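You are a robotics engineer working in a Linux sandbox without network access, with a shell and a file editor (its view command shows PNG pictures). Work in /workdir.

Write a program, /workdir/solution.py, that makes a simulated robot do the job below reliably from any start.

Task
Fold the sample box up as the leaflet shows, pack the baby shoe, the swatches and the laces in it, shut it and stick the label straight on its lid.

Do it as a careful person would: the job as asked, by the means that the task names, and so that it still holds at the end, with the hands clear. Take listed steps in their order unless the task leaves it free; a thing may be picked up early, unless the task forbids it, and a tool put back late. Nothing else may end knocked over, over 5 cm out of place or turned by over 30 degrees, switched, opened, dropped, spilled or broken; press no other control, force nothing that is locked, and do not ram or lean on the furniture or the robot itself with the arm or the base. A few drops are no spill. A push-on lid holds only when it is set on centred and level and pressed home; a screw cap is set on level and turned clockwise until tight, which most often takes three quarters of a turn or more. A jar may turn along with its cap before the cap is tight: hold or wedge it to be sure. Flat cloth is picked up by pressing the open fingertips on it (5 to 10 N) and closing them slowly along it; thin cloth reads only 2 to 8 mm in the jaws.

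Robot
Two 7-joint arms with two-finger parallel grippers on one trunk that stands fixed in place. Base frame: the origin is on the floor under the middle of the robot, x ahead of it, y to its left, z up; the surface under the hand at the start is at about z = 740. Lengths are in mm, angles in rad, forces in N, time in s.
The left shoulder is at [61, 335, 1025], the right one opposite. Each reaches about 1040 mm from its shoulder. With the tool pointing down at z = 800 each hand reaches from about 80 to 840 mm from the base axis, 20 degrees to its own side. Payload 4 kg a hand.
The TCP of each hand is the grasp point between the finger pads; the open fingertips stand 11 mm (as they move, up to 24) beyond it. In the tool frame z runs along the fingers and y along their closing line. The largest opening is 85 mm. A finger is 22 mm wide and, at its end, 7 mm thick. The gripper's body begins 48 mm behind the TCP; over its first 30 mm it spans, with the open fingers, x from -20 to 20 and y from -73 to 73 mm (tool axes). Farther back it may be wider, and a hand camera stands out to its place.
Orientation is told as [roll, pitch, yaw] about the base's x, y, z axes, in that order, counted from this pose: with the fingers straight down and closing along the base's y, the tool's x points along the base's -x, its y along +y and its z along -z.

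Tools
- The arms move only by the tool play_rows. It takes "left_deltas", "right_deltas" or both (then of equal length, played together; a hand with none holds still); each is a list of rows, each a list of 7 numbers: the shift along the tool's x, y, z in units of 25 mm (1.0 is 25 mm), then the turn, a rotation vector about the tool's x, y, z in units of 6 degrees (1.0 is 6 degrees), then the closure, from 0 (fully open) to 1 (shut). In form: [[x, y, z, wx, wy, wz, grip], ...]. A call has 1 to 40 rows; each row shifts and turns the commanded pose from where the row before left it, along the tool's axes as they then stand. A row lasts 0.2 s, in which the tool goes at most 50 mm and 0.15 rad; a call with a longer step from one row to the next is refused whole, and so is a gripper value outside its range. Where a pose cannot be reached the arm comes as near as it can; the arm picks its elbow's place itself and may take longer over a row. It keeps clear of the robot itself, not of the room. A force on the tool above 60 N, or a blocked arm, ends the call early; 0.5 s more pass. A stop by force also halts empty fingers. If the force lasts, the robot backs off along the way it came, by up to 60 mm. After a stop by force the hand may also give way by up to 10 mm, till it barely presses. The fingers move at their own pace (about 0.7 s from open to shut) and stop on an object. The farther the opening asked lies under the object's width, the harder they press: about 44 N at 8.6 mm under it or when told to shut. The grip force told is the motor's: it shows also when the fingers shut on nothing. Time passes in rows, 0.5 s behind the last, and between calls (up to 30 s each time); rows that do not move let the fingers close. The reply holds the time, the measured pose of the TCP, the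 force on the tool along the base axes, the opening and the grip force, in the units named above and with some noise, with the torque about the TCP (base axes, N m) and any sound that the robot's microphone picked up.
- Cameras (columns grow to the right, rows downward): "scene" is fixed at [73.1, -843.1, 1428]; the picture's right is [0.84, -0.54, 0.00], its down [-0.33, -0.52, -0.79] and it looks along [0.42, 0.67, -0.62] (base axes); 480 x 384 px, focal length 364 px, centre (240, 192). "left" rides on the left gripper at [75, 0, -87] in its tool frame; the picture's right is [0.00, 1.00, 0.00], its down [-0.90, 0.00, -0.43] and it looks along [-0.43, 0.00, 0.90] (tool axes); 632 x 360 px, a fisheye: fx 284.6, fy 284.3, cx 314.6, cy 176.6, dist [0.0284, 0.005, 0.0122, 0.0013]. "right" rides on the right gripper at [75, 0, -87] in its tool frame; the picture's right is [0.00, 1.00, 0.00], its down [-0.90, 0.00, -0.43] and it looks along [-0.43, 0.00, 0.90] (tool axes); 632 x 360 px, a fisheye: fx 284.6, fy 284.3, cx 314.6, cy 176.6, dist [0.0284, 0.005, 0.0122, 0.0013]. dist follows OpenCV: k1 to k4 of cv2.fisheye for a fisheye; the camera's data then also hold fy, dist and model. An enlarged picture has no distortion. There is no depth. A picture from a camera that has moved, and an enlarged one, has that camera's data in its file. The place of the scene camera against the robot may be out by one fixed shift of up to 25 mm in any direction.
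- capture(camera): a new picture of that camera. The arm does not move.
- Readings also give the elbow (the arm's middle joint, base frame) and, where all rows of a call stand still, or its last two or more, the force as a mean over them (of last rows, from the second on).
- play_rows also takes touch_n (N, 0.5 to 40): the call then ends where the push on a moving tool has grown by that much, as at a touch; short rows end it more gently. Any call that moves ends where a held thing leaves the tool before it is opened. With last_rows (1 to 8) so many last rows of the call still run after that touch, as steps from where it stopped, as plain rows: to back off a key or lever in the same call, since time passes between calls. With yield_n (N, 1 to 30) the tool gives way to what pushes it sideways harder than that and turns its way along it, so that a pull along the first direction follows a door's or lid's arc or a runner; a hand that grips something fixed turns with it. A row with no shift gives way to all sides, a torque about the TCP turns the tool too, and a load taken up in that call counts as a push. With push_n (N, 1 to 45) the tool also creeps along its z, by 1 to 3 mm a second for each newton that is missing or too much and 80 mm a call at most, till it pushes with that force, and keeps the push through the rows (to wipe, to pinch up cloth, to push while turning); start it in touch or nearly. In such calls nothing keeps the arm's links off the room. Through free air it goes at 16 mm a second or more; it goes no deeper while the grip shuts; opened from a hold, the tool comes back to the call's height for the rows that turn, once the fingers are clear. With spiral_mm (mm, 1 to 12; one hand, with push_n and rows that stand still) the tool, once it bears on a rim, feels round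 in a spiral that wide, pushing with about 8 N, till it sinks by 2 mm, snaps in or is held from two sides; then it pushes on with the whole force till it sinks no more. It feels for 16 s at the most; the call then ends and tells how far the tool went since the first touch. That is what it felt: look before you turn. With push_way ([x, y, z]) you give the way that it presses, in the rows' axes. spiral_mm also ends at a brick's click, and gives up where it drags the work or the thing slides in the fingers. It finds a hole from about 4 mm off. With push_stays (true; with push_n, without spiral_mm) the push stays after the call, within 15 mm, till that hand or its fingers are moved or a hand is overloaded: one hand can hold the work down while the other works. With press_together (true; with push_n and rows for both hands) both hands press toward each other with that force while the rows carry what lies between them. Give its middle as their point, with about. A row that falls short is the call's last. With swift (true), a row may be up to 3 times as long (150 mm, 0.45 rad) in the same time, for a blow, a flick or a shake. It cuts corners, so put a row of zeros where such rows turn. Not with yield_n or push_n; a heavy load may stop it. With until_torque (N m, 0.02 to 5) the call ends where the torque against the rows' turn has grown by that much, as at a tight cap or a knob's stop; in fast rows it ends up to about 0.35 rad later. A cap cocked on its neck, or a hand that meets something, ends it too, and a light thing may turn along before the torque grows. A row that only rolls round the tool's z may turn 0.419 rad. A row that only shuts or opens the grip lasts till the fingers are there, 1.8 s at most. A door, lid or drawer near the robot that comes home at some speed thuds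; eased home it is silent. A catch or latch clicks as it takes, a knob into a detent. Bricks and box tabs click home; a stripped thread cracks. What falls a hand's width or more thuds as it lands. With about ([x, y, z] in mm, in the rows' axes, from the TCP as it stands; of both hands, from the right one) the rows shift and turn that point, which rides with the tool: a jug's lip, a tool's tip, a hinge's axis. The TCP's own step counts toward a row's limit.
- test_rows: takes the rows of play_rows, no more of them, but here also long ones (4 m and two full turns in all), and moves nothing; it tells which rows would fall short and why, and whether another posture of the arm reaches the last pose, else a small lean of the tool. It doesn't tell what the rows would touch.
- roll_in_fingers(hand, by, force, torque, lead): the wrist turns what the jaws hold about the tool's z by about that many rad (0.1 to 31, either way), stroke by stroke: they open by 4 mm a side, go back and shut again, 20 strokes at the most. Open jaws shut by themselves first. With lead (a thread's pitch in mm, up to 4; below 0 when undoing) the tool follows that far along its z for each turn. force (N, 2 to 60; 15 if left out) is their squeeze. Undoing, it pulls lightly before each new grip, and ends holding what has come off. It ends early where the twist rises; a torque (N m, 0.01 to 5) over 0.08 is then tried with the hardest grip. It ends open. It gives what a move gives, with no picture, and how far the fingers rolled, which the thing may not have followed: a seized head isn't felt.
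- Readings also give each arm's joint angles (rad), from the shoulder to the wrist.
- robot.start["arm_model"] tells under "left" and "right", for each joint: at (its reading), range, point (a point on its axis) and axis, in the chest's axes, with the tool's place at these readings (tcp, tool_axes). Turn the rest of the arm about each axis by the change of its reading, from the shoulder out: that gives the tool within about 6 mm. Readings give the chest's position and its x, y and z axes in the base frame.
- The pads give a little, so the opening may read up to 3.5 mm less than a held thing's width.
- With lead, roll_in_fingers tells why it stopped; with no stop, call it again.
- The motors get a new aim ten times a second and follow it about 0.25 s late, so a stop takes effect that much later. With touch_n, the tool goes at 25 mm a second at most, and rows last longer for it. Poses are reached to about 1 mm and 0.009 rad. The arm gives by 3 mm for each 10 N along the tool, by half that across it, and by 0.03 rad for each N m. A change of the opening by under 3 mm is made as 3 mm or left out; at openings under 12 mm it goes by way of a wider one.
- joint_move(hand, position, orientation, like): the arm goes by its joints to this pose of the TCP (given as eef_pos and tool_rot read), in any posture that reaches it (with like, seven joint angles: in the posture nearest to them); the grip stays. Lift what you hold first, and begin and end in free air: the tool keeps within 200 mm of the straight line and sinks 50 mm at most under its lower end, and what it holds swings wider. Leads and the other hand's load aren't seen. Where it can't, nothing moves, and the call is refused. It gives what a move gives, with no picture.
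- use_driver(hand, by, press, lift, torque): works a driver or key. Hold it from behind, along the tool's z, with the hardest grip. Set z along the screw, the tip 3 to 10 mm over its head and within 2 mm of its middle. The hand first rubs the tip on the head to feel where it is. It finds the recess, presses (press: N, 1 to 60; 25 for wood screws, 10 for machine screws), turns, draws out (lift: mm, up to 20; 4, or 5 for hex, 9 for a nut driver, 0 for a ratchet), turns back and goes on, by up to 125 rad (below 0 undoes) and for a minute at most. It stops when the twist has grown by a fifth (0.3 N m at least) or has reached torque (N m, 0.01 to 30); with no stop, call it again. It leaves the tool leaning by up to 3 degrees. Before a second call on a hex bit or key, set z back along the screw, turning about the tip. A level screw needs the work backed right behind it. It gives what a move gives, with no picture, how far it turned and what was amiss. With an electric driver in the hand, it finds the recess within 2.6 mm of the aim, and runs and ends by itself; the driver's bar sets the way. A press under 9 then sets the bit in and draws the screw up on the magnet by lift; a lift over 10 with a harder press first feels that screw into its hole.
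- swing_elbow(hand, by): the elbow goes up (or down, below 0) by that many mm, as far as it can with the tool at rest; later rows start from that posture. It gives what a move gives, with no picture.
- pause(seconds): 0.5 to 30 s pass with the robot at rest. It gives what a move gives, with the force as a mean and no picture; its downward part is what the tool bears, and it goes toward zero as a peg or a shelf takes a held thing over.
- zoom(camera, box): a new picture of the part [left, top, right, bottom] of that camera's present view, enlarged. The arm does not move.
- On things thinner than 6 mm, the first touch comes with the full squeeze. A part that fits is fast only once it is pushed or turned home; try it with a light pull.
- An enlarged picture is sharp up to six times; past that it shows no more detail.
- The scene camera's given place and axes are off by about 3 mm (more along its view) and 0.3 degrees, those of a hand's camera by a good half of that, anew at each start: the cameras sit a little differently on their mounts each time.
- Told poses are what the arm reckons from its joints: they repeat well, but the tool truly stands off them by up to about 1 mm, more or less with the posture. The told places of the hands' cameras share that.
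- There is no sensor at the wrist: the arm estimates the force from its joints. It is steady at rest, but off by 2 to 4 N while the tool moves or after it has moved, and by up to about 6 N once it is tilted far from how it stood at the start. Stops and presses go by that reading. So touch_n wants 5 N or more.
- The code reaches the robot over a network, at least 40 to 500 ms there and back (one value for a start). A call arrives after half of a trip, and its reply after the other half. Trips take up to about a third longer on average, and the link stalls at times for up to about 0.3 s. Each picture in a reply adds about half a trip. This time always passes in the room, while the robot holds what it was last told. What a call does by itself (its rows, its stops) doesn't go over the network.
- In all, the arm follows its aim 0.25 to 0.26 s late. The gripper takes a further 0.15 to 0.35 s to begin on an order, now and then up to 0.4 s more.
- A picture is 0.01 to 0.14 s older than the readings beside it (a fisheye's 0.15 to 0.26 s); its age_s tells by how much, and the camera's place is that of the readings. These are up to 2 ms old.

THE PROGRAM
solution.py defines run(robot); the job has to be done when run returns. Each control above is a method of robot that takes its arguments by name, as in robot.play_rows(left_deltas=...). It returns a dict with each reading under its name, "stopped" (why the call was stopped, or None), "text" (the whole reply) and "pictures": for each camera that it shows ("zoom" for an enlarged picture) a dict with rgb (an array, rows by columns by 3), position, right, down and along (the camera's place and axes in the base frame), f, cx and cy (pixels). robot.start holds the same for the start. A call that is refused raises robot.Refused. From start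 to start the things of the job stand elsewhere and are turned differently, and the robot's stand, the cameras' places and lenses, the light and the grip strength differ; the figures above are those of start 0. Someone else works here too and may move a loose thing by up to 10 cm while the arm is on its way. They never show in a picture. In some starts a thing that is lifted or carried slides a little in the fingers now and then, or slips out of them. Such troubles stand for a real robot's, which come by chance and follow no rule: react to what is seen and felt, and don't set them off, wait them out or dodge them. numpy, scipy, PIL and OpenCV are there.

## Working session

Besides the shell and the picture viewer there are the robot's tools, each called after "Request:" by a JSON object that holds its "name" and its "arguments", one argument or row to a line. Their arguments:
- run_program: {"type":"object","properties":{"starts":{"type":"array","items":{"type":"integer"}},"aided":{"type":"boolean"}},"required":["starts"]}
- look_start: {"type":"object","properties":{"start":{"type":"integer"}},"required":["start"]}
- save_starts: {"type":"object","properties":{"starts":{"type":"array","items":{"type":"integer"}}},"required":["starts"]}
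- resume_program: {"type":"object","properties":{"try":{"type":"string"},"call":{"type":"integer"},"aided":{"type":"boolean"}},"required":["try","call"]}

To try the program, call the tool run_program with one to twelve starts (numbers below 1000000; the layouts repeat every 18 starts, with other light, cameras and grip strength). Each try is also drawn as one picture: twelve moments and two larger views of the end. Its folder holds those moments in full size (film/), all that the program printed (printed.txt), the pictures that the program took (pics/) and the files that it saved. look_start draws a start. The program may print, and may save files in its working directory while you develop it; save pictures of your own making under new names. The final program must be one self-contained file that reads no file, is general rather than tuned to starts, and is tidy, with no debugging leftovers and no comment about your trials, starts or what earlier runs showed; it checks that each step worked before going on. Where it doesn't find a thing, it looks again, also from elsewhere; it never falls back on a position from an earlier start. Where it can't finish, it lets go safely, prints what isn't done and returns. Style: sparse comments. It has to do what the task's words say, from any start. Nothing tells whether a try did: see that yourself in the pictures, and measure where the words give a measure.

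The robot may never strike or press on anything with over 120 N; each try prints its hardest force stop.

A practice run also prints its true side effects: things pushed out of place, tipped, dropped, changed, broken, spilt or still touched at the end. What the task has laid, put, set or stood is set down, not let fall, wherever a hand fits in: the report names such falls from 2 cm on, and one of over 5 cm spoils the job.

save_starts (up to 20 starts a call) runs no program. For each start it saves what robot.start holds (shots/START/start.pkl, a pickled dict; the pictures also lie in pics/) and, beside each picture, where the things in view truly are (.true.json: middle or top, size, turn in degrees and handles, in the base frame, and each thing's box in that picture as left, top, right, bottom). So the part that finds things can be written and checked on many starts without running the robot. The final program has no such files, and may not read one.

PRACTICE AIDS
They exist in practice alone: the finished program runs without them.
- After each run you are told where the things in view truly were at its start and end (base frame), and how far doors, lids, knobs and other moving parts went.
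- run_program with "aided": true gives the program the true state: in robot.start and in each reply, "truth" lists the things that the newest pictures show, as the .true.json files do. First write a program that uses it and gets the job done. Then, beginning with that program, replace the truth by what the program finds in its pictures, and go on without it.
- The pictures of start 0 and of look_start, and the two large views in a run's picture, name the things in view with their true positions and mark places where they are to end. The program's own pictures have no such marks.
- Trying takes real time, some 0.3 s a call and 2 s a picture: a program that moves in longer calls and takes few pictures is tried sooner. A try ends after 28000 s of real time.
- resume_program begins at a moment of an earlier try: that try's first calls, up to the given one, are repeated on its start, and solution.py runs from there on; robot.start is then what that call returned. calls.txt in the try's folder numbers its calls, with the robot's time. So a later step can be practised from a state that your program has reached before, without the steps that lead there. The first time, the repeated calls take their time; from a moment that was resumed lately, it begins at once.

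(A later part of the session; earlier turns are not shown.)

```bash
cd /workdir; cat src/a_core.py; cat dev/t_peel3.py; cat dev/build.sh dev/mk.sh
```

```text
"""Folds the sample box, packs the baby shoe, the swatches and the laces, shuts it and labels it.

Lengths are in mm, angles in degrees and forces in N. In the frame of the box, u points from the front wall to
the lid's hinge, v to the left and w up from the table.
"""
import math
import re
from contextlib import suppress

import cv2
import numpy as np
from scipy.optimize import least_squares
from scipy.spatial.transform import Rotation as Rot

TABLE = 740.0
CARD = 2.8
LID = 68.6
L, R = 1, -1
NAME = {L: 'left', R: 'right'}
DOWN = np.diag([-1.0, 1.0, -1.0])


class Trouble(Exception):
    pass


class Bump(Trouble):
    pass


# ---------------------------------------------------------------- geometry
def V(*a):
    return np.array(a, float)


def unit(v):
    return np.asarray(v, float) / np.linalg.norm(v)


def cs(deg):
    return V(math.cos(math.radians(deg)), math.sin(math.radians(deg)))


def turn(axis, deg):
    return cv2.Rodrigues(np.asarray(axis, float) * math.radians(deg))[0]


def rz(deg):
    return turn((0, 0, 1), deg)


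def rotvec(M):
    return np.degrees(Rot.from_matrix(M).as_rotvec())


def wrap(deg, period=360.0):
    return (deg + period / 2) % period - period / 2


def span(a, b, step):
    """Even steps from a to b, without a."""
    return np.linspace(a, b, int(np.linalg.norm(b - a) / step) + 2)[1:]


def rect(u0, u1, v0, v1):
    return V((u0, v0), (u1, v0), (u1, v1), (u0, v1))


def mirrored(half):
    return V(*[(u, -v) for u, v in half], *half[::-1])


# A hand pose is [x, y, z, yaw, lean_x, lean_y, gap]: the point between the fingertips, the turn about the tool's
# axis, the way the wrist leans from the vertical, and the opening.
def tcp(q):
    M = tool_axes(q)
    return q[:3] - M[:, 2] * tip_length(q[6]), M


def tip_length(gap):
    return float(np.interp(gap, [0, 21, 42, 64, 85], [23.8, 23.5, 21.6, 17.6, 10.8]))


def tool_axes(q):
    return turn((-q[5], q[4], 0), 1) @ rz(q[3]) @ DOWN


def posed(tip, M, gap, near):
    """The hand pose with the tool axes M, its yaw counted nearest to `near`."""
    up = -M[:, 2]
    side = np.hypot(*up[:2])
    lean = up[:2] / max(side, 1e-9) * math.degrees(math.atan2(side, up[2]))
    flat = turn((-lean[1], lean[0], 0), -1) @ M @ DOWN
    return V(*tip, near + wrap(math.degrees(math.atan2(flat[1, 0], flat[0, 0])) - near), *lean, gap)


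def shifted(q, d=(0, 0, 0), gap=None):
    q = q.copy()
    q[:3] += d
    if gap is not None:
        q[6] = gap
    return q


def raised(q, dz, gap=None):
    return shifted(q, (0, 0, dz), gap)


def at_least(q, w):
    return raised(q, max(0, TABLE + w - q[2]))


def backed(q, d, gap=None):
    return shifted(q, -tool_axes(q)[:, 2] * d, gap)


def turned(q, deg):
    return V(*q[:3], q[3] + deg, *(rz(deg)[:2, :2] @ q[4:6]), q[6])


def shoulder(h):
    return V(60, h * 332, 1025)


def wrist(h, q):
    """The way from the shoulder to the wrist."""
    return backed(q, 333)[:3] - shoulder(h)


def reach(h, q):
    return np.linalg.norm(wrist(h, q))


class Frame:
    """A place on the table. Hand poses are written for the left side (s = L) and mirrored for the right."""

    def __init__(self, x, y, yaw, z=TABLE):
        self.o, self.yaw, self.M = V(x, y, z), yaw, rz(yaw)

    def at(self, *p):
        return self.o + self.M @ V(*p)

    def local(self, p):
        return (np.asarray(p) - self.o) @ self.M

    def moved(self, du, dv, yaw=0.0, dw=0.0):
        return Frame(*self.at(du, dv, 0)[:2], self.yaw + yaw, self.o[2] + dw)

    def toward(self, F, share):
        return Frame(*(self.o + (F.o - self.o) * share)[:2], self.yaw + (F.yaw - self.yaw) * share)

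    def near(self, F, mm, deg, period=360.0):
        return np.linalg.norm(F.o - self.o) < mm and abs(wrap(F.yaw - self.yaw, period)) < deg

    def tilted(self, lift, pitch):
        """The same frame lifted, with its far end raised about the front crease."""
        F = self.moved(0, 0)
        F.M = self.M @ turn((0, -1, 0), pitch)
        F.o = self.at(-64, 0, lift) + F.M @ V(64, 0, 0)
        return F

    def pose(self, s, u, v, w, yaw=0.0, lu=0.0, lv=0.0, gap=0.0):
        return V(*self.at(u, s * v, w), self.yaw + s * yaw, *(self.M @ V(lu, s * lv, 0))[:2], gap)

    def grip(self, s, tip, up, camera, gap, yaw):
        """The hand pose with the wrist toward `up` and the camera on the side `camera`."""
        m = V(1, s, 1)
        z, x = -self.M @ (unit(up) * m), self.M @ (unit(camera) * m)
        return posed(self.at(*(tip * m)), np.column_stack([x, np.cross(z, x), z]), gap, self.yaw + s * yaw)


def aside(h, yaw, gap=0.0):
    """A waiting pose at the hand's own side."""
    return Frame(0, 0, 0).pose(h, 505, 330, 220, yaw, 0, 45, gap)


# ---------------------------------------------------------------- arms
class Arms:
    def __init__(self, robot):
        self.robot, self.last = robot, robot.start
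        self.cast = {h: colour_cast(self.last['pictures'][NAME[h]]) for h in NAME}
        self.mount = dict.fromkeys(NAME, np.zeros(6))
        self.clicks = self.strain = 0
        self.aim = {}
        for h in NAME:
            roll = math.degrees(self.read(h, 'joint angles')[6])
            self.aim[h] = V(0, 0, 0, h * (150 - roll), 0, 0, self.width(h) if self.width(h) > 4 else 0)
            self.settle(h)

    def read(self, h, key):
        return self.last[NAME[h] + '_' + key]

    def force(self, h):
        return V(*self.read(h, 'wrist_force'))

    def width(self, h):
        return min(85.0, self.read(h, 'gripper_width'))

    def holds(self, h):
        return self.aim[h][6] == 0 and self.width(h) > 1.5

    def pose(self, h):
        M = Rot.from_euler('xyz', self.read(h, 'tool_rot')).as_matrix() @ DOWN
        gap = self.aim[h][6]
        return posed(V(*self.read(h, 'eef_pos')) + M[:, 2] * tip_length(gap), M, gap, self.aim[h][3])

    def settle(self, h):
        self.aim[h] = self.pose(h)

    @staticmethod
    def steps(a, b, speed, spin):
        n = 1
        while True:
            ends = [tcp(a + (b - a) * i / n) for i in range(n + 1)]
            need = max(max(np.linalg.norm(q - p) / speed, np.linalg.norm(rotvec(M.T @ N)) / spin)
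                       for (p, M), (q, N) in zip(ends, ends[1:]))
            if need <= 1.001 and abs(b[3] - a[3]) < 90 * n:
                return n
            n = max(n + 1, math.ceil(n * need - 0.01))

    def rows(self, h, way, counts):
        """Each row with the pose at which it ends."""
        q, out = self.aim[h], []
        p, M = tcp(q)
        for goal, n in zip(way, counts):
            for i in range(1, n + 1):
                mid = q + (goal - q) * i / n
                p1, M1 = tcp(mid)
                row = [*(p1 - p) @ M / 25, *rotvec(M.T @ M1) / 6, 1 - goal[6] / 85]
                out.append(([float(x) for x in row], mid))
                p, M = p1, M1
            q = goal
        return out

    def go(self, ways, speed=40.0, spin=8.0, wait=0, abreast=False, **options):
        """Moves the hands through their poses at `speed` mm and `spin` degrees a row; False after a touch or a loss."""
        counts = {h: [self.steps(a, b, speed, spin) for a, b in zip([self.aim[h], *way], way)] for h, way in ways.items()}
        if abreast:
            counts = dict.fromkeys(ways, np.max(list(counts.values()), 0))
        rows = {h: self.rows(h, way, counts[h]) for h, way in ways.items()}
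        n = max(map(len, rows.values())) + wait
        for r in rows.values():
            r += [([0.0] * 6 + r[-1][0][6:], r[-1][1])] * (n - len(r))
        held = [h for h in ways if self.holds(h)]
        for i in range(0, n, 40):
            self.last = self.robot.play_rows(**{NAME[h] + '_deltas': [x[0] for x in r[i:i + 40]] for h, r in rows.items()}, **options)
            self.clicks += ' '.join(re.findall('heard:.*', self.last['text'])).count('click')
            trace(self)
            why = self.last['stopped'] or ''.join(re.findall(r'\w+ hand out of reach.*', self.last['text'])[:1])
            if why:
                return self.recover(why, {h: r[i:] for h, r in rows.items()}, held, options)
            for h, r in rows.items():
                self.aim[h] = r[min(n, i + 40) - 1][1]
        self.strain = 0
        return True

    def recover(self, why, rows, held, options):
        """Takes up the poses after a call that ended early, and goes on where nothing was hit or lost."""
        row = re.search(r'row (\d+)', why)
        done, culprit = int(row.group(1)) - 1 if row else 0, L if 'left hand' in why else R
        rest = {h: [shifted(q, gap=85 * (1 - x[6])) for x, q in rows[h][done:]] if h in rows else [self.aim[h]] for h in NAME}
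        for h, way in rest.items():
            self.aim[h] = way[0]
        for h in NAME if self.last['stopped'] else [culprit]:
            self.settle(h)
        if 'as was asked' in why:
            return False
        if 'left the tool' in why:
            if culprit in held and self.aim[culprit][6] == 0:
                self.pause(1)
                if not self.holds(culprit):
                    return False
        elif 'out of reach' in why and self.strain < 6:
            self.lift_elbow(culprit, 30)
            self.strain += 1
            if self.strain > 1 and len(rest[culprit]) == 1 and np.linalg.norm((rest[culprit][0] - self.aim[culprit])[:3]) < 20:
                self.strain = 0
                return True
            rest = {h: way[min(self.strain, len(way) - 1):] for h, way in rest.items()}
        else:
            if -culprit not in rows:
                self.move(-culprit, *rest[-culprit])
            raise Bump(why)
        return self.go(rest, 46, 8.5, **options)

    def slant(self, h):
        """How far the elbow stands beside its highest place."""
        return (self.read(h, 'elbow') - shoulder(h)) @ unit(np.cross((0, 0, h), wrist(h, self.aim[h])))

    def lift_elbow(self, h, slack):
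        before = math.inf
        while slack < abs(self.slant(h)) < before - 10:
            before = abs(self.slant(h))
            self.last = self.robot.swing_elbow(hand=NAME[h], by=300)
            note('elbow', NAME[h], before, self.slant(h), np.degrees(self.read(h, 'joint angles')).round(), self.last['text'].split('\n')[0][:150])

    def unwind(self):
        """Brings empty arms whose shoulder or wrist stands the other way round into their usual posture."""
        for h in NAME:
            if max(abs(np.degrees(self.read(h, 'joint angles'))[[0, 2, 4]])) < 110:
                continue
            note('unwind', np.degrees(self.read(h, 'joint angles')).round())
            q = V(390, h * 330, 1080, self.aim[h][3], 0, 0, self.aim[h][6])
            with suppress(Bump):
                self.travel({h: q}, 290)
            if self.pose(h)[2] > TABLE + 250:
                q[3] = h * 150
                p, M = tcp(q)
                with suppress(self.robot.Refused):
                    self.last = self.robot.joint_move(hand=NAME[h], position=p.tolist(), like=[0, 0.1, 0, 1.5, 0, 1.5, 0],
                                                      orientation=Rot.from_matrix(M @ DOWN).as_euler('xyz').tolist())
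                    self.aim[h] = q
                self.settle(h)
            note('unwound', np.degrees(self.read(h, 'joint angles')).round())

    def move(self, h, *way, **options):
        return self.go({h: way}, **options)

    def travel(self, goals, w):
        """Up, across at the height w or more, and down to the goals in free air."""
        self.go({h: [at_least(self.aim[h], w), at_least(q, w), q] for h, q in goals.items()}, 45, 8.4)
        for h in goals:
            if not self.holds(-h):
                self.lift_elbow(h, 110)
            self.settle(h)

    def jaws(self, h, gap):
        """Sets the opening while the hand stays where it is."""
        self.move(h, backed(self.aim[h], tip_length(self.aim[h][6]) - tip_length(gap), gap), wait=2)

    def shut(self, h, q):
        self.move(h, shifted(q, gap=0), wait=3)
        return self.holds(h)

    def bear(self, h, n):
        """Lowers or lifts the hand till it bears down with the force n."""
        for _ in range(3):
            more = n - self.force(h)[2]
            if abs(more) < 3:
                break
            self.move(h, raised(self.aim[h], -np.clip(0.5 * more, -10, 8)), speed=5)

    def press(self, h, q, n, sideways=(0, 0, 0)):
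        self.move(h, q, pushing(h, q, V(*sideways) + (0, 0, -n)), speed=7)

    def let_go(self, *hands):
        """Sets down what the hands hold, opens them and lifts them."""
        for h in hands:
            self.settle(h)
        holding = [h for h in hands if self.holds(h)]
        if holding:
            depth = min(self.aim[h][2] for h in holding) - TABLE - 4
            self.go({h: [raised(self.aim[h], -depth)] for h in holding}, 10, touch_n=8)
        self.go({h: [shifted(self.aim[h], gap=min(85, self.width(h) + 20))] for h in hands}, wait=2)
        self.go({h: [backed(self.aim[h], 50), at_least(backed(self.aim[h], 50), 160)] for h in hands}, 20)

    def pause(self, seconds):
        self.last = self.robot.pause(seconds=seconds)

    def look(self, *hands):
        self.pause(0.5)
        return [View(seen(self.robot.capture(camera=NAME[h]))['pictures'][NAME[h]], h, self.cast[h], self.mount[h]) for h in hands]


def pushing(h, q, force):
    """The aim at which the springy arm holds its fingertip at q with that force."""
    r, z = V(q[0] - 60, q[1] - h * 330, 0) / 1000, V(0, 0, 1)
    side = np.cross(z, r)
    give = np.diag([0.7, 0.7, 0.3 + 1.05 * r @ r]) + 0.9 * np.outer(side, side) + 0.48 * (np.outer(r, z) + np.outer(z, r))
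    return shifted(q, give @ np.asarray(force, float))


def run(robot):
    A = resumed(robot, 201, -69)
    B = Frame(488.5, -50.2, 21.7)
    v = 68
    C = Crease(B, R, (-64, v), (-1, 0), 90)
    A.aim[L][6] = A.aim[R][6] = 0
    A.settle(L), A.settle(R)
    A.move(R, C.tip(135, 90))
    view, = A.look(R)
    for r in (64, 66, 67.5):
        line = lambda c, s: [(-64 - r * c, d - v, CARD + r * s) for d in range(20, 91, 5)]
        out('r %.1f ' % r + str([round(share(view, 'card', B, line(*cs(a))), 1) for a in range(0, 20, 2)]))
    length, lift, start = 67.5, 3.5, START
    squeeze = lambda a: SQ - a / 14
    A.move(R, C.tip(length + 20, 70), C.corner(start, length + 16), speed=30)
    for a in [start, *span(start, 82, 8.5)]:
        A.move(R, pushing(R, C.corner(a, length), C.vector(a, -squeeze(a), 0 if a == start else lift * min(1, a / 14) - 0.5)), speed=6 if a == start else 40)
        p = B.local(A.pose(R)[:3])
        T = {t['name']: t.get('now') for t in A.last.get('truth', [])}
        F = T.get('sample box front wall', -99)
        out('a %.0f tip u %.1f w %.1f f %s  F %.1f edge-low u %.1f w %.1f' % (a, p[0], p[2], (A.force(R) @ B.M).round(1), F, -64 - 67.5 * cs(F)[0] - 1.4 * cs(F)[1], 1.4 + 67.5 * cs(F)[1] - 1.4 * cs(F)[0]))
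#!/bin/bash
cd /workdir; cat src/[a-f]_*.py src/z_dbg.py "$@" > solution.py; python3 -m py_compile solution.py
#!/bin/bash
# mk.sh file 'A=..' : build with substitutions
cd /workdir; f=$1; shift; cp $f tmp/t.py; for s in "$@"; do sed -i "s/\b${s%%=*}\b/${s#*=}/g" tmp/t.py; done; dev/build.sh tmp/t.py
```

```bash
cd /workdir; cat src/b_see.py src/c_plan.py
```

```text
# ---------------------------------------------------------------- seeing
def ramp(x, a, b):
    return np.clip((x - a) / (b - a), 0, 1).astype(np.float32)


def smooth(pic):
    return cv2.GaussianBlur(np.asarray(pic['rgb'], np.float32), (0, 0), 0.6) + 4


def balanced(pic, grey):
    """The picture in units of that grey; what is too bright for the camera stays white."""
    return np.minimum(smooth(pic) / grey, 257 / grey.max())


def colour_cast(pic):
    """How a camera shows grey: the coolest of the colours that are common in the bright parts of a picture."""
    rgb = smooth(pic)
    rgb = rgb[rgb.min(2) > 0.6 * np.percentile(rgb.min(2), 90)]
    warm, steps = np.log(rgb[:, 0] / rgb[:, 2]), np.arange(-0.45, 0.7, 0.01)
    count = V(*[(abs(warm - x) < 0.03).sum() for x in steps])
    grey = np.median(rgb[abs(warm - steps[np.argmax(count > 0.3 * count.max())] - 0.03) < 0.06], 0)
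    return grey / grey[1]


class View:
    """A hand camera's picture, balanced against the grey of the room, with a soft mask for each colour."""

    def __init__(self, pic, hand, cast, mount=np.zeros(6)):
        self.hand = hand
        self.told = {k: np.array(v) if isinstance(v, (list, tuple)) else v for k, v in pic.items() if k != 'rgb'}
        self.remount(mount)
        rgb = balanced(pic, cast)
        hi, lo = rgb.max(2), rgb.min(2)
        grey = (hi - lo < 0.15 * hi) & (hi >= np.percentile(hi, 45))
        r, g, b = balanced(pic, cast * (np.median(rgb[grey], 0) if grey.sum() > 500 else hi.mean())).transpose(2, 0, 1)
        warm, rosy = np.log(r / b), np.log(r / g)
        self.warm, self.light = warm.astype(np.float32), g.astype(np.float32)
        lit = ramp(g, 0.08, 0.14)
        self.mask = {
            'card': ramp(warm, 0.08, 0.32) * ramp(rosy - 0.55 * warm, 0.04, 0) * ramp(g, 0.15, 0.25),
            'pale': ramp(abs(warm), 0.32, 0.08) * ramp(g, 0.42, 0.58),
            'gold': ramp(warm, 0.05, 0.3),
            'red': ramp(rosy, 0.2, 0.4) * ramp(rosy - 0.76 * warm, -0.02, 0.04) * lit,
            'blue': ramp(-warm, 0.35, 0.6) * lit,
            'brown': (ramp(warm, 0.12, 0.28) * ramp(rosy - 0.44 * warm, -0.02, 0.03) * ramp(rosy - 0.85 * warm, 0.03, -0.03)
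                      * ramp(g, 0.85, 0.7) * lit),
            'slate': ramp(-warm, 0.02, 0.1) * ramp(-warm, 0.6, 0.45) * ramp(g, 0.75, 0.6) * lit,
        }

    def remount(self, mount):
        """Corrects the camera's place by a shift (mm) and a turn (degrees) in its own axes."""
        axes = np.column_stack([self.told[k] for k in ('right', 'down', 'along')])
        self.at, self.axes = self.told['position'] + axes @ mount[:3], axes @ turn(mount[3:], 1)

    def pixel(self, P):
        c, (x, y, z) = self.told, np.moveaxis((np.asarray(P, float) - self.at) @ self.axes, -1, 0)
        r = np.maximum(np.hypot(x, y), 1e-9)
        t = np.minimum(np.arctan2(r, z), 1.5)
        s = t * np.polyval([*c['dist'][::-1], 1], t * t) / r
        return np.stack([c['cx'] + c['f'] * x * s, c['cy'] + c['fy'] * y * s], -1)

    @staticmethod
    def sample(image, uv):
        uv = (uv - 0.5).astype(np.float32)
        return cv2.remap(image, uv[..., 0], uv[..., 1], cv2.INTER_LINEAR)

    def plan(self, image, F, w, cells, cell):
        """The image as it lies on the level w above the table, in a square round the frame F."""
        g = np.arange(-cells, cells + 1) * cell
        return self.sample(image, self.pixel(F.o + np.dstack(np.broadcast_arrays(g[:, None], g, w)) @ F.M.T))


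def stencil(polygon, rim, yaw, cell, n):
    """Weights that average over a polygon, or over a rim that wide round it."""
    fine = np.zeros((4 * n, 4 * n), np.uint8)
    points = (polygon @ rz(yaw)[:2, :2].T)[:, ::-1] * 4 / cell + 2 * n - 0.5
    cv2.fillPoly(fine, [np.round(points * 16).astype(np.int32)], 255, shift=4)
    if rim:
        fine = 255 * ((cv2.distanceTransform(255 - fine, cv2.DIST_L2, 3) < 1 + 4 * rim / cell) & (fine == 0)).astype(np.uint8)
    k = cv2.resize(fine, (n, n), interpolation=cv2.INTER_AREA).astype(np.float32)
    return k / k.sum()


def search(views, look, F, reach, yaws, cell, allowed=None):
    """Score and frame of the best fit within `reach` of F; a look lists patches (colour, level, polygon, rim, weight)."""
    half = math.ceil(max(np.linalg.norm(p[2], axis=1).max() + p[3] for p in look) / cell)
    m = round(reach / cell)
    plans = {key: np.max([v.plan(v.mask[key[0]], F, key[1], m + half, cell) for v in views], 0) for key in {p[:2] for p in look}}
    g = np.arange(-m, m + 1) * cell
    places = F.o[:2] + np.dstack(np.broadcast_arrays(g[:, None], g)) @ F.M[:2, :2].T
    barred = 0 if allowed is None else 9.0 * ~allowed(places)
    best = (-9, F)
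    for yaw in yaws:
        score = -barred
        for key, plan in plans.items():
            k = sum(p[4] * stencil(p[2], p[3], yaw, cell, 2 * half + 1) for p in look if p[:2] == key)
            score = score + cv2.matchTemplate(plan, k.astype(np.float32), cv2.TM_CCORR)
        i = np.unravel_index(score.argmax(), score.shape)
        if score[i] > best[0]:
            best = (float(score[i]), Frame(*places[i], wrap(F.yaw + yaw), F.o[2]))
    return best


def edge_marks(view, F, shape, reach):
    """Where the edges of a shape show: points of the model, and their normals and places in the picture."""
    edges, inner, outer = shape
    P, T = [], []
    eye = F.local(view.at)[:2]
    for a, b, low, high in edges:
        t = unit(b - a)
        for d in np.arange(3, np.linalg.norm(b - a) - 2.9, 4.0):
            P.append(V(*(a + t * d), low if (eye - a) @ V(t[1], -t[0]) > 0 else high))
            T.append(V(*t, 0))
    P, T = np.array(P), np.array(T)
    world = F.o + P @ F.M.T
    uv = view.pixel(world)
    along = view.pixel(world + T @ F.M.T) - uv
    out = view.pixel(world + np.cross(T, (0, 0, 1)) @ F.M.T) - uv
    normal = along[:, ::-1] * (1, -1) / np.maximum(np.linalg.norm(along, axis=1), 1e-9)[:, None]
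    scale = (normal * out).sum(1)
    normal *= np.sign(scale)[:, None]
    steps = np.arange(-30, 30.1, 0.5)
    line = uv[:, None] + normal[:, None] * steps[:, None]
    inside, outside = (view.sample(view.mask[name], line) for name in (inner, outer))
    k = np.r_[np.ones(6), np.zeros(9)][None].astype(np.float32) / 6
    fit = np.minimum(cv2.filter2D(inside, -1, k), cv2.filter2D(outside, -1, k[:, ::-1]))
    drop = cv2.filter2D(inside - outside, -1, V([1, 1, 1, 0, -1, -1, -1]) / 6)
    worth = (fit > 0.6) * drop * (abs(steps) < np.clip(reach * abs(scale), 2, 24)[:, None])
    i = np.clip(worth.argmax(1), 6, len(steps) - 7)
    good = (worth.max(1) > 0.2) & (abs(scale) > 0.25)
    rows, near = np.arange(len(i))[:, None], i[:, None] + np.arange(-5, 6)
    signal = view.sample(view.warm if 'card' in (inner, outer) else view.light, line)[rows, near]
    slope = np.maximum(np.gradient(signal, axis=1) * np.sign(signal[:, -1:] - signal[:, :1]), 0) ** 2 + 1e-9
    shift = (slope * steps[near]).sum(1) / slope.sum(1) - 0.3 * (inner == 'card')
    return P[good], normal[good], (uv + normal * shift[:, None])[good]


def misfit(view, F, marks):
    P, normal, uv = marks
    return ((view.pixel(F.o + P @ F.M.T) - uv) * normal).sum(1)


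def fit_edges(views, F, shape, reach=10.0):
    """The frame near F whose edges lie on those seen, and how unsure it is at the worst (mm or degrees)."""
    for r in (reach, max(reach / 3, 3), 2):
        marks = [edge_marks(v, F, shape, r) for v in views]
        errors = lambda d: np.concatenate([misfit(v, F.moved(*d), m) for v, m in zip(views, marks)] + [d * (0.02, 0.02, 0.04)])
        fit = least_squares(errors, np.zeros(3), loss='cauchy', f_scale=max(0.6, r / 5))
        F = F.moved(*fit.x)
    return F, 2 * np.sqrt(np.diag(np.linalg.inv(fit.jac.T @ fit.jac + 1e-6 * np.eye(3))).max())


def fit_mounts(views, F):
    """How each camera sits on its hand, from views of the flat blank at F."""
    spread = np.r_[([1.7] * 3 + [0.17] * 3 + [1.0] * 3) * 2, 50, 50, 20, [0.3] * 3 * len(views)]
    x = np.zeros(len(spread))

    def place(x):
        for i, v in enumerate(views):
            own = x[:9] if v.hand == L else x[9:18]
            v.remount(own[:6])
            v.at = v.at + own[6:] + x[21 + 3 * i:24 + 3 * i]
        return F.moved(*x[18:21])

    def errors(x):
        G = place(x)
        return np.concatenate([0.6 * soft * np.arctan(misfit(v, G, m) / soft) for v, m in zip(views, marks)] + [x / spread])

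    for reach, soft in ((10, 3), (4, 1.3), (2, 1)):
        G = place(x)
        marks = [edge_marks(v, G, FLAT, reach) for v in views]
        x = least_squares(errors, x, max_nfev=12).x
    return {L: x[:6], R: x[9:15]}


def table_edge(views, limit):
    """The x of the table's near edge: the last step from dark to light short of `limit`."""
    rise = []
    for v in views:
        light, card = (v.plan(image, Frame(300, 0, 0), 0, 100, 4)[50:150] for image in (v.light, v.mask['card']))
        step = np.log(np.maximum(light[2:], 0.05) / np.maximum(light[:-2], 0.05))
        rise.append(np.clip(step, 0, 0.3) * (light[2:] > 0.6) * (card[2:] + card[:-2] < 0.5))
    x = 104 + 4 * np.arange(98)
    strength = np.sort(rise, 0)[-2:].min(0).mean(1) * (x < limit)
    return float(x[strength > 0.6 * strength.max()].max() if strength.max() > 0.08 else limit)


def sides(polygon, low, high, keep=lambda u, v: True):
    """Those edges of an upright prism whose middles `keep` lets through."""
    return [(a, b, low, high) for a, b in zip(polygon, np.roll(polygon, -1, 0)) if keep(*(a + b) / 2)]


def blob(colour, w, polygon, rim, weight=1.0):
    return [(colour, w, polygon, 0, weight), (colour, w, polygon, rim, -weight)]


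BLANK = mirrored([(-131.5, 12), (-131, 86), (-127.5, 97), (-126.5, 124), (-113, 148.5), (-72, 148.5), (-65, 147), (-64, 160),
                  (-60, 164), (-57.5, 232), (-48, 235), (-26, 235), (-20, 232.8), (20, 232.8), (26, 235), (48, 235), (57.5, 232),
                  (60, 164), (64, 160), (65, 147), (72, 148.5), (113, 148.5), (126.5, 124), (128, 94), (134, 86), (142, 103),
                  (162, 124), (186, 140), (228, 140), (247, 85), (258, 76), (298, 76), (311, 69), (316.5, 56)])
SHOE = mirrored([(-62, 6), (-55, 15), (-42, 19), (-15, 18), (10, 21), (30, 25), (46, 20), (57, 10), (61, 3)])
OUTLINE = {'baby shoe': SHOE, 'swatches': rect(-33, 33, -21, 21), 'laces': rect(-38, 38, -12, 12), 'boot': 2.04 * SHOE,
           'label': rect(-46, 96, -60, 60), 'leaflet': rect(-64, 270, -230, 230)}
HEIGHT = {'baby shoe': 44, 'swatches': 17, 'laces': 18, 'boot': 70, 'label': 75, 'leaflet': 0}

# A shape is its edges, the colour inside and the colour outside.
FRONT = sides(rect(-65.4, 0, -88, 88), 0, 69, lambda u, v: u < -60)
FLAT = (sides(BLANK, 0, CARD), 'card', 'pale')
FLAP = {s: (sides(BLANK, 0, CARD, lambda u, v: s * v > 161) + FRONT, 'card', 'pale') for s in NAME}
TRAY = (sides(rect(-62, 30, -94.7, 94.7), 0, 70, lambda u, v: abs(v) > 90) + FRONT, 'card', 'pale')
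SHUT = (sides(rect(-65.4, 65.4, -94.7, 94.7), 0, 70), 'card', 'pale')
ON_FEEDER = (sides(rect(-12, 46, -50, 50), 75, 75, lambda u, v: u > 0), 'pale', 'slate')
ON_LID = (sides(rect(-46, 46, -50, 50), LID, LID), 'pale', 'card')
LAID = (sides(rect(-46, 46, -50, 50), LID + 1, LID + 1, lambda u, v: u > v), 'pale', 'card')

# For each thing: its look, the turns that it may have, the grid of the search and the least score.
LOOKS = {
    'baby shoe': (blob('red', 20, SHOE, 10, 1.5) + [('red', 30, rect(-50, -25, -7, 7), 0, -0.2)], range(0, 360, 10), 4, 0.42),
    'swatches': (blob('brown', 17, rect(-33, 2.5, -21, 21), 7, 0.8) + blob('gold', 17, rect(6.5, 11.5, -2.5, 2.5), 3, 0.3)
                 + [('pale', 17, rect(4, 33, -21, 21), 0, 0.2), ('red', 17, OUTLINE['swatches'], 0, -1),
                    ('card', 17, rect(-33, 2.5, -21, 21), 0, -0.5)], range(0, 360, 10), 3, 0.55),
    'laces': ([('blue', 12, rect(16, 37, -10, 10), 0, 0.5), ('blue', 12, rect(-37, -16, -10, 10), 0, 0.5),
               ('blue', 12, rect(-13, 13, -9, 9), 0, -0.6), ('blue', 12, rect(-37, 37, -11, 11), 7, -1.2)], range(0, 180, 10), 3, 0.5),
    'boot': (blob('blue', 25, OUTLINE['boot'], 15, 1.3), range(0, 360, 15), 8, 0.5),
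    'label': ([('slate', 75, rect(46, 94, -58, 58), 0, 0.5), ('slate', 75, rect(-14, 46, 50, 58), 0, 0.15),
               ('slate', 75, rect(-14, 46, -58, -50), 0, 0.15), ('slate', 75, rect(-46, 46, -50, 50), 0, -0.6),
               ('pale', 75, rect(-46, 46, -50, 50), 0, 0.25), ('slate', 75, OUTLINE['label'], 20, -0.3)], range(-66, 67, 6), 4, 0.55),
}


def spot(views, name, near=None, allowed=None):
    """The frame of a thing, near a place or anywhere on the table; None where no view shows it."""
    look, yaws, cell, least = LOOKS[name]
    F, radius = (Frame(520, 0, 0), 600) if near is None else (near.moved(0, 0, -near.yaw), 130)
    (score, F), view = max(((search([v], look, F, radius, yaws, cell, allowed), v) for v in views), key=lambda r: r[0][0])
    score, F = search([view], look, F, 8, [a + b for a in range(-10, 11, 2) for b in (0, 180)[:1 + (max(yaws) > 180)]], 1)
    note('spot', name, score, F)
    return F if score > least else None


def spot_blank(views):
    score, F = search(views, blob('card', 2, BLANK, 25), Frame(450, 0, 0), 280, range(-60, 61, 3), 5)
    note('spot', 'blank', score, F)
    return fit_edges(views, F, FLAT, 14)[0] if score > 0.45 else None


def spot_shape(view, F, shape, radius=110, least=0.4):
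    """The frame near F at which a view shows the edges of a shape, or None."""
    eye, look = F.local(view.at)[:2], []
    edges = [e for e in shape[0] if np.linalg.norm(e[1] - e[0]) > 15]
    whole = sum(np.linalg.norm(b - a) for a, b, _, _ in edges)
    for a, b, low, high in edges:
        out = unit(b - a)[::-1] * (1, -1)
        w, share = low if (eye - a) @ out > 0 else high, np.linalg.norm(b - a) / whole
        look += [(shape[1], w, V(a, b, b + k * 9 * out, a + k * 9 * out), 0, -k * share) for k in (-1, 1)]
    turns = max(6, radius // 18)
    score, F = search([view], look, F, radius, range(-3 * turns, 3 * turns + 1, 3), 3)
    F, unsure = fit_edges([view], F, shape, 7)
    note('spot', 'shape %.1f' % unsure, score, F)
    return F if score > least and unsure < 4 else None


def share(view, colour, F, points):
    """How much of a colour a view shows at these points of a frame."""
    return float(view.sample(view.mask[colour], view.pixel(F.o + np.array(points, float) @ F.M.T)[None]).mean())


# ---------------------------------------------------------------- finding things and choosing places
# Zones round the box (u from, u to, |v| up to) that each thing has to stay out of.
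LOW, TALL = [(-66, 66, 238), (-15, 15, 268)], [(-115, 115, 240), (-30, 30, 303)]
FOLDING_ROOM = {'swatches': LOW, 'laces': LOW, 'leaflet': LOW, 'boot': TALL, 'label': TALL,
                'baby shoe': [(-66, 66, 238), (-25, 25, 283), (-112, 112, 190)]}
PACKING_ROOM = {**dict.fromkeys(('swatches', 'laces', 'baby shoe'), [(-130, 200, 160), (20, 170, 210)]),
                **dict.fromkeys(('boot', 'label'), [(-90, 160, 190)]), 'leaflet': [(-66, 130, 170)]}
OUTLOOKS = [(500, 310, 1060, 270), (460, 250, 1080, 90), (620, 270, 1060, 130), (380, 300, 1080, 220)]


def outlook(A, i):
    """Views of the table from the i-th pair of high poses."""
    x, y, z, yaw = OUTLOOKS[i]
    A.unwind()
    A.travel({h: V(x, h * y, z, h * yaw, 0, 0, 85) for h in NAME}, 290)
    return A.look(L, R)


class Table:
    """The near edge of the table and the places at which the things were last seen."""

    def __init__(self):
        self.edge, self.things = 0.0, {}

    def within(self, places):
        return (places[..., 0] > self.edge - 10) & (places[..., 0] < self.edge + 600)

    def note(self, views):
        for name in LOOKS:
            F = spot(views, name, allowed=self.within)
            if F is not None:
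                self.things[name] = F

    def seek(self, A, name):
        """Looks for a thing from one place after another."""
        for i in range(len(OUTLOOKS)):
            F = spot(outlook(A, i), name, allowed=self.within)
            if F is not None:
                self.things[name] = F
                return F
        raise Trouble('the %s cannot be found' % name)

    def survey(self, A):
        """Finds the flat blank, sets the cameras right by it and notes what lies round it."""
        views = [View(A.robot.start['pictures'][NAME[h]], h, A.cast[h]) for h in NAME]
        for i in range(len(OUTLOOKS)):
            views += outlook(A, i)
            B = spot_blank(views[-2:])
            if B is None:
                continue
            A.go({L: [B.pose(L, 50, 110, 230, 180, gap=85)], R: [B.pose(R, -20, 150, 230, 90, gap=85)]}, 45, 8.4)
            views += A.look(L, R)
            B = spot_blank(views[-2:])
            if B is None:
                continue
            alike = [v for v in views if len(edge_marks(v, B, FLAT, 8)[0]) > 110]
            if min(sum(v.hand == h for v in alike) for h in NAME) >= 2:
                break
        if B is None:
            raise Trouble('the flat box cannot be found')
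        A.mount = fit_mounts(alike, B) if alike else A.mount
        for v in views:
            v.remount(A.mount[v.hand])
        B = fit_edges(views[-2:], B, FLAT, 5)[0]
        self.edge = table_edge(views, B.o[0] - 40)
        # The back right of the table is left to the leaflet.
        self.things['leaflet'] = Frame(self.edge + 470, -330, 0).tilted(0, 54)
        self.note(views[2:])
        for name in LOOKS:
            if name not in self.things and name != 'boot':
                self.seek(A, name)
        note('survey', len(alike), self.edge, B, *A.mount.values())
        return B

    def best_place(self, room, poses, near=None):
        """The frame for the box that best keeps its zones clear of the things and the hand poses within reach."""
        places = V(*[(x, y, 0) for x in np.arange(max(self.edge + 85, 390), self.edge + 281, 10) for y in range(-150, 151, 10)])
        borders = {name: V(*[F.at(*p, 0) for a, b, _, _ in sides(OUTLINE[name], 0, 0) for p in span(a, b, 12)])
                   for name, F in self.things.items()}
        cost = (((places[:, :2] - (440, 0)) / (50, 60)) ** 2).sum(1)
        if near is not None:
            cost += np.linalg.norm((places - near.o)[:, :2], axis=1) / 15
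        best = (math.inf,)
        for yaw in range(-30, 31, 3):
            clear = np.full(len(places), 30.0)
            for name, points in borders.items():
                u, v, _ = np.moveaxis((points - places[:, None]) @ rz(yaw), -1, 0)
                for a, b, side in room[name]:
                    clear = np.minimum(clear, np.maximum(np.maximum(a - u, u - b), abs(v) - side).min(1))
            arm = np.linalg.norm(V(*[wrist(h, q) for h, q in poses(Frame(0, 0, yaw))])[:, None] + places, axis=-1)
            total = (cost + 0.4 * abs(yaw) + np.interp(clear, (-100, 6, 30), (300, 0, -12))
                     + np.interp(arm.min(0), (100, 262, 285), (400, 10, 0)) + np.interp(arm.max(0), (660, 700, 900), (0, 15, 400)))
            i = total.argmin()
            best = min(best, (total[i], *places[i, :2], yaw))
        note('place', *best)
        return Frame(*best[1:])

    def folding_place(self):
        def poses(B):
            return [(L, lid_grip(B, 88, 0, -50)), (R, front_grip(B, 76))] + [
                (s, q) for s in NAME for q in (astride(B, s, 205, 72, 42, 40), straddle(B, s, 80, 138, 45, 48), ear_pose(B, s, -1, 0))]

        return self.best_place(FOLDING_ROOM, poses)

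    def packing_place(self, near):
        psi = label_angle(self.things['label'])

        def poses(B):
            return [(L, laying(label_place(B), psi, *p)) for p in LAYING] + [
                (h, q) for h in NAME for q in (top_grip(B, h, -24, 75), lane(B, h, 0, 60), wing_grip(B, h, 0, 100, 0, 44))] + [
                (L, backed(wing_grip(B, L, 66, -20, 7, 12), 70)), (R, side_view(B))]

        return self.best_place(PACKING_ROOM, poses, near)
```

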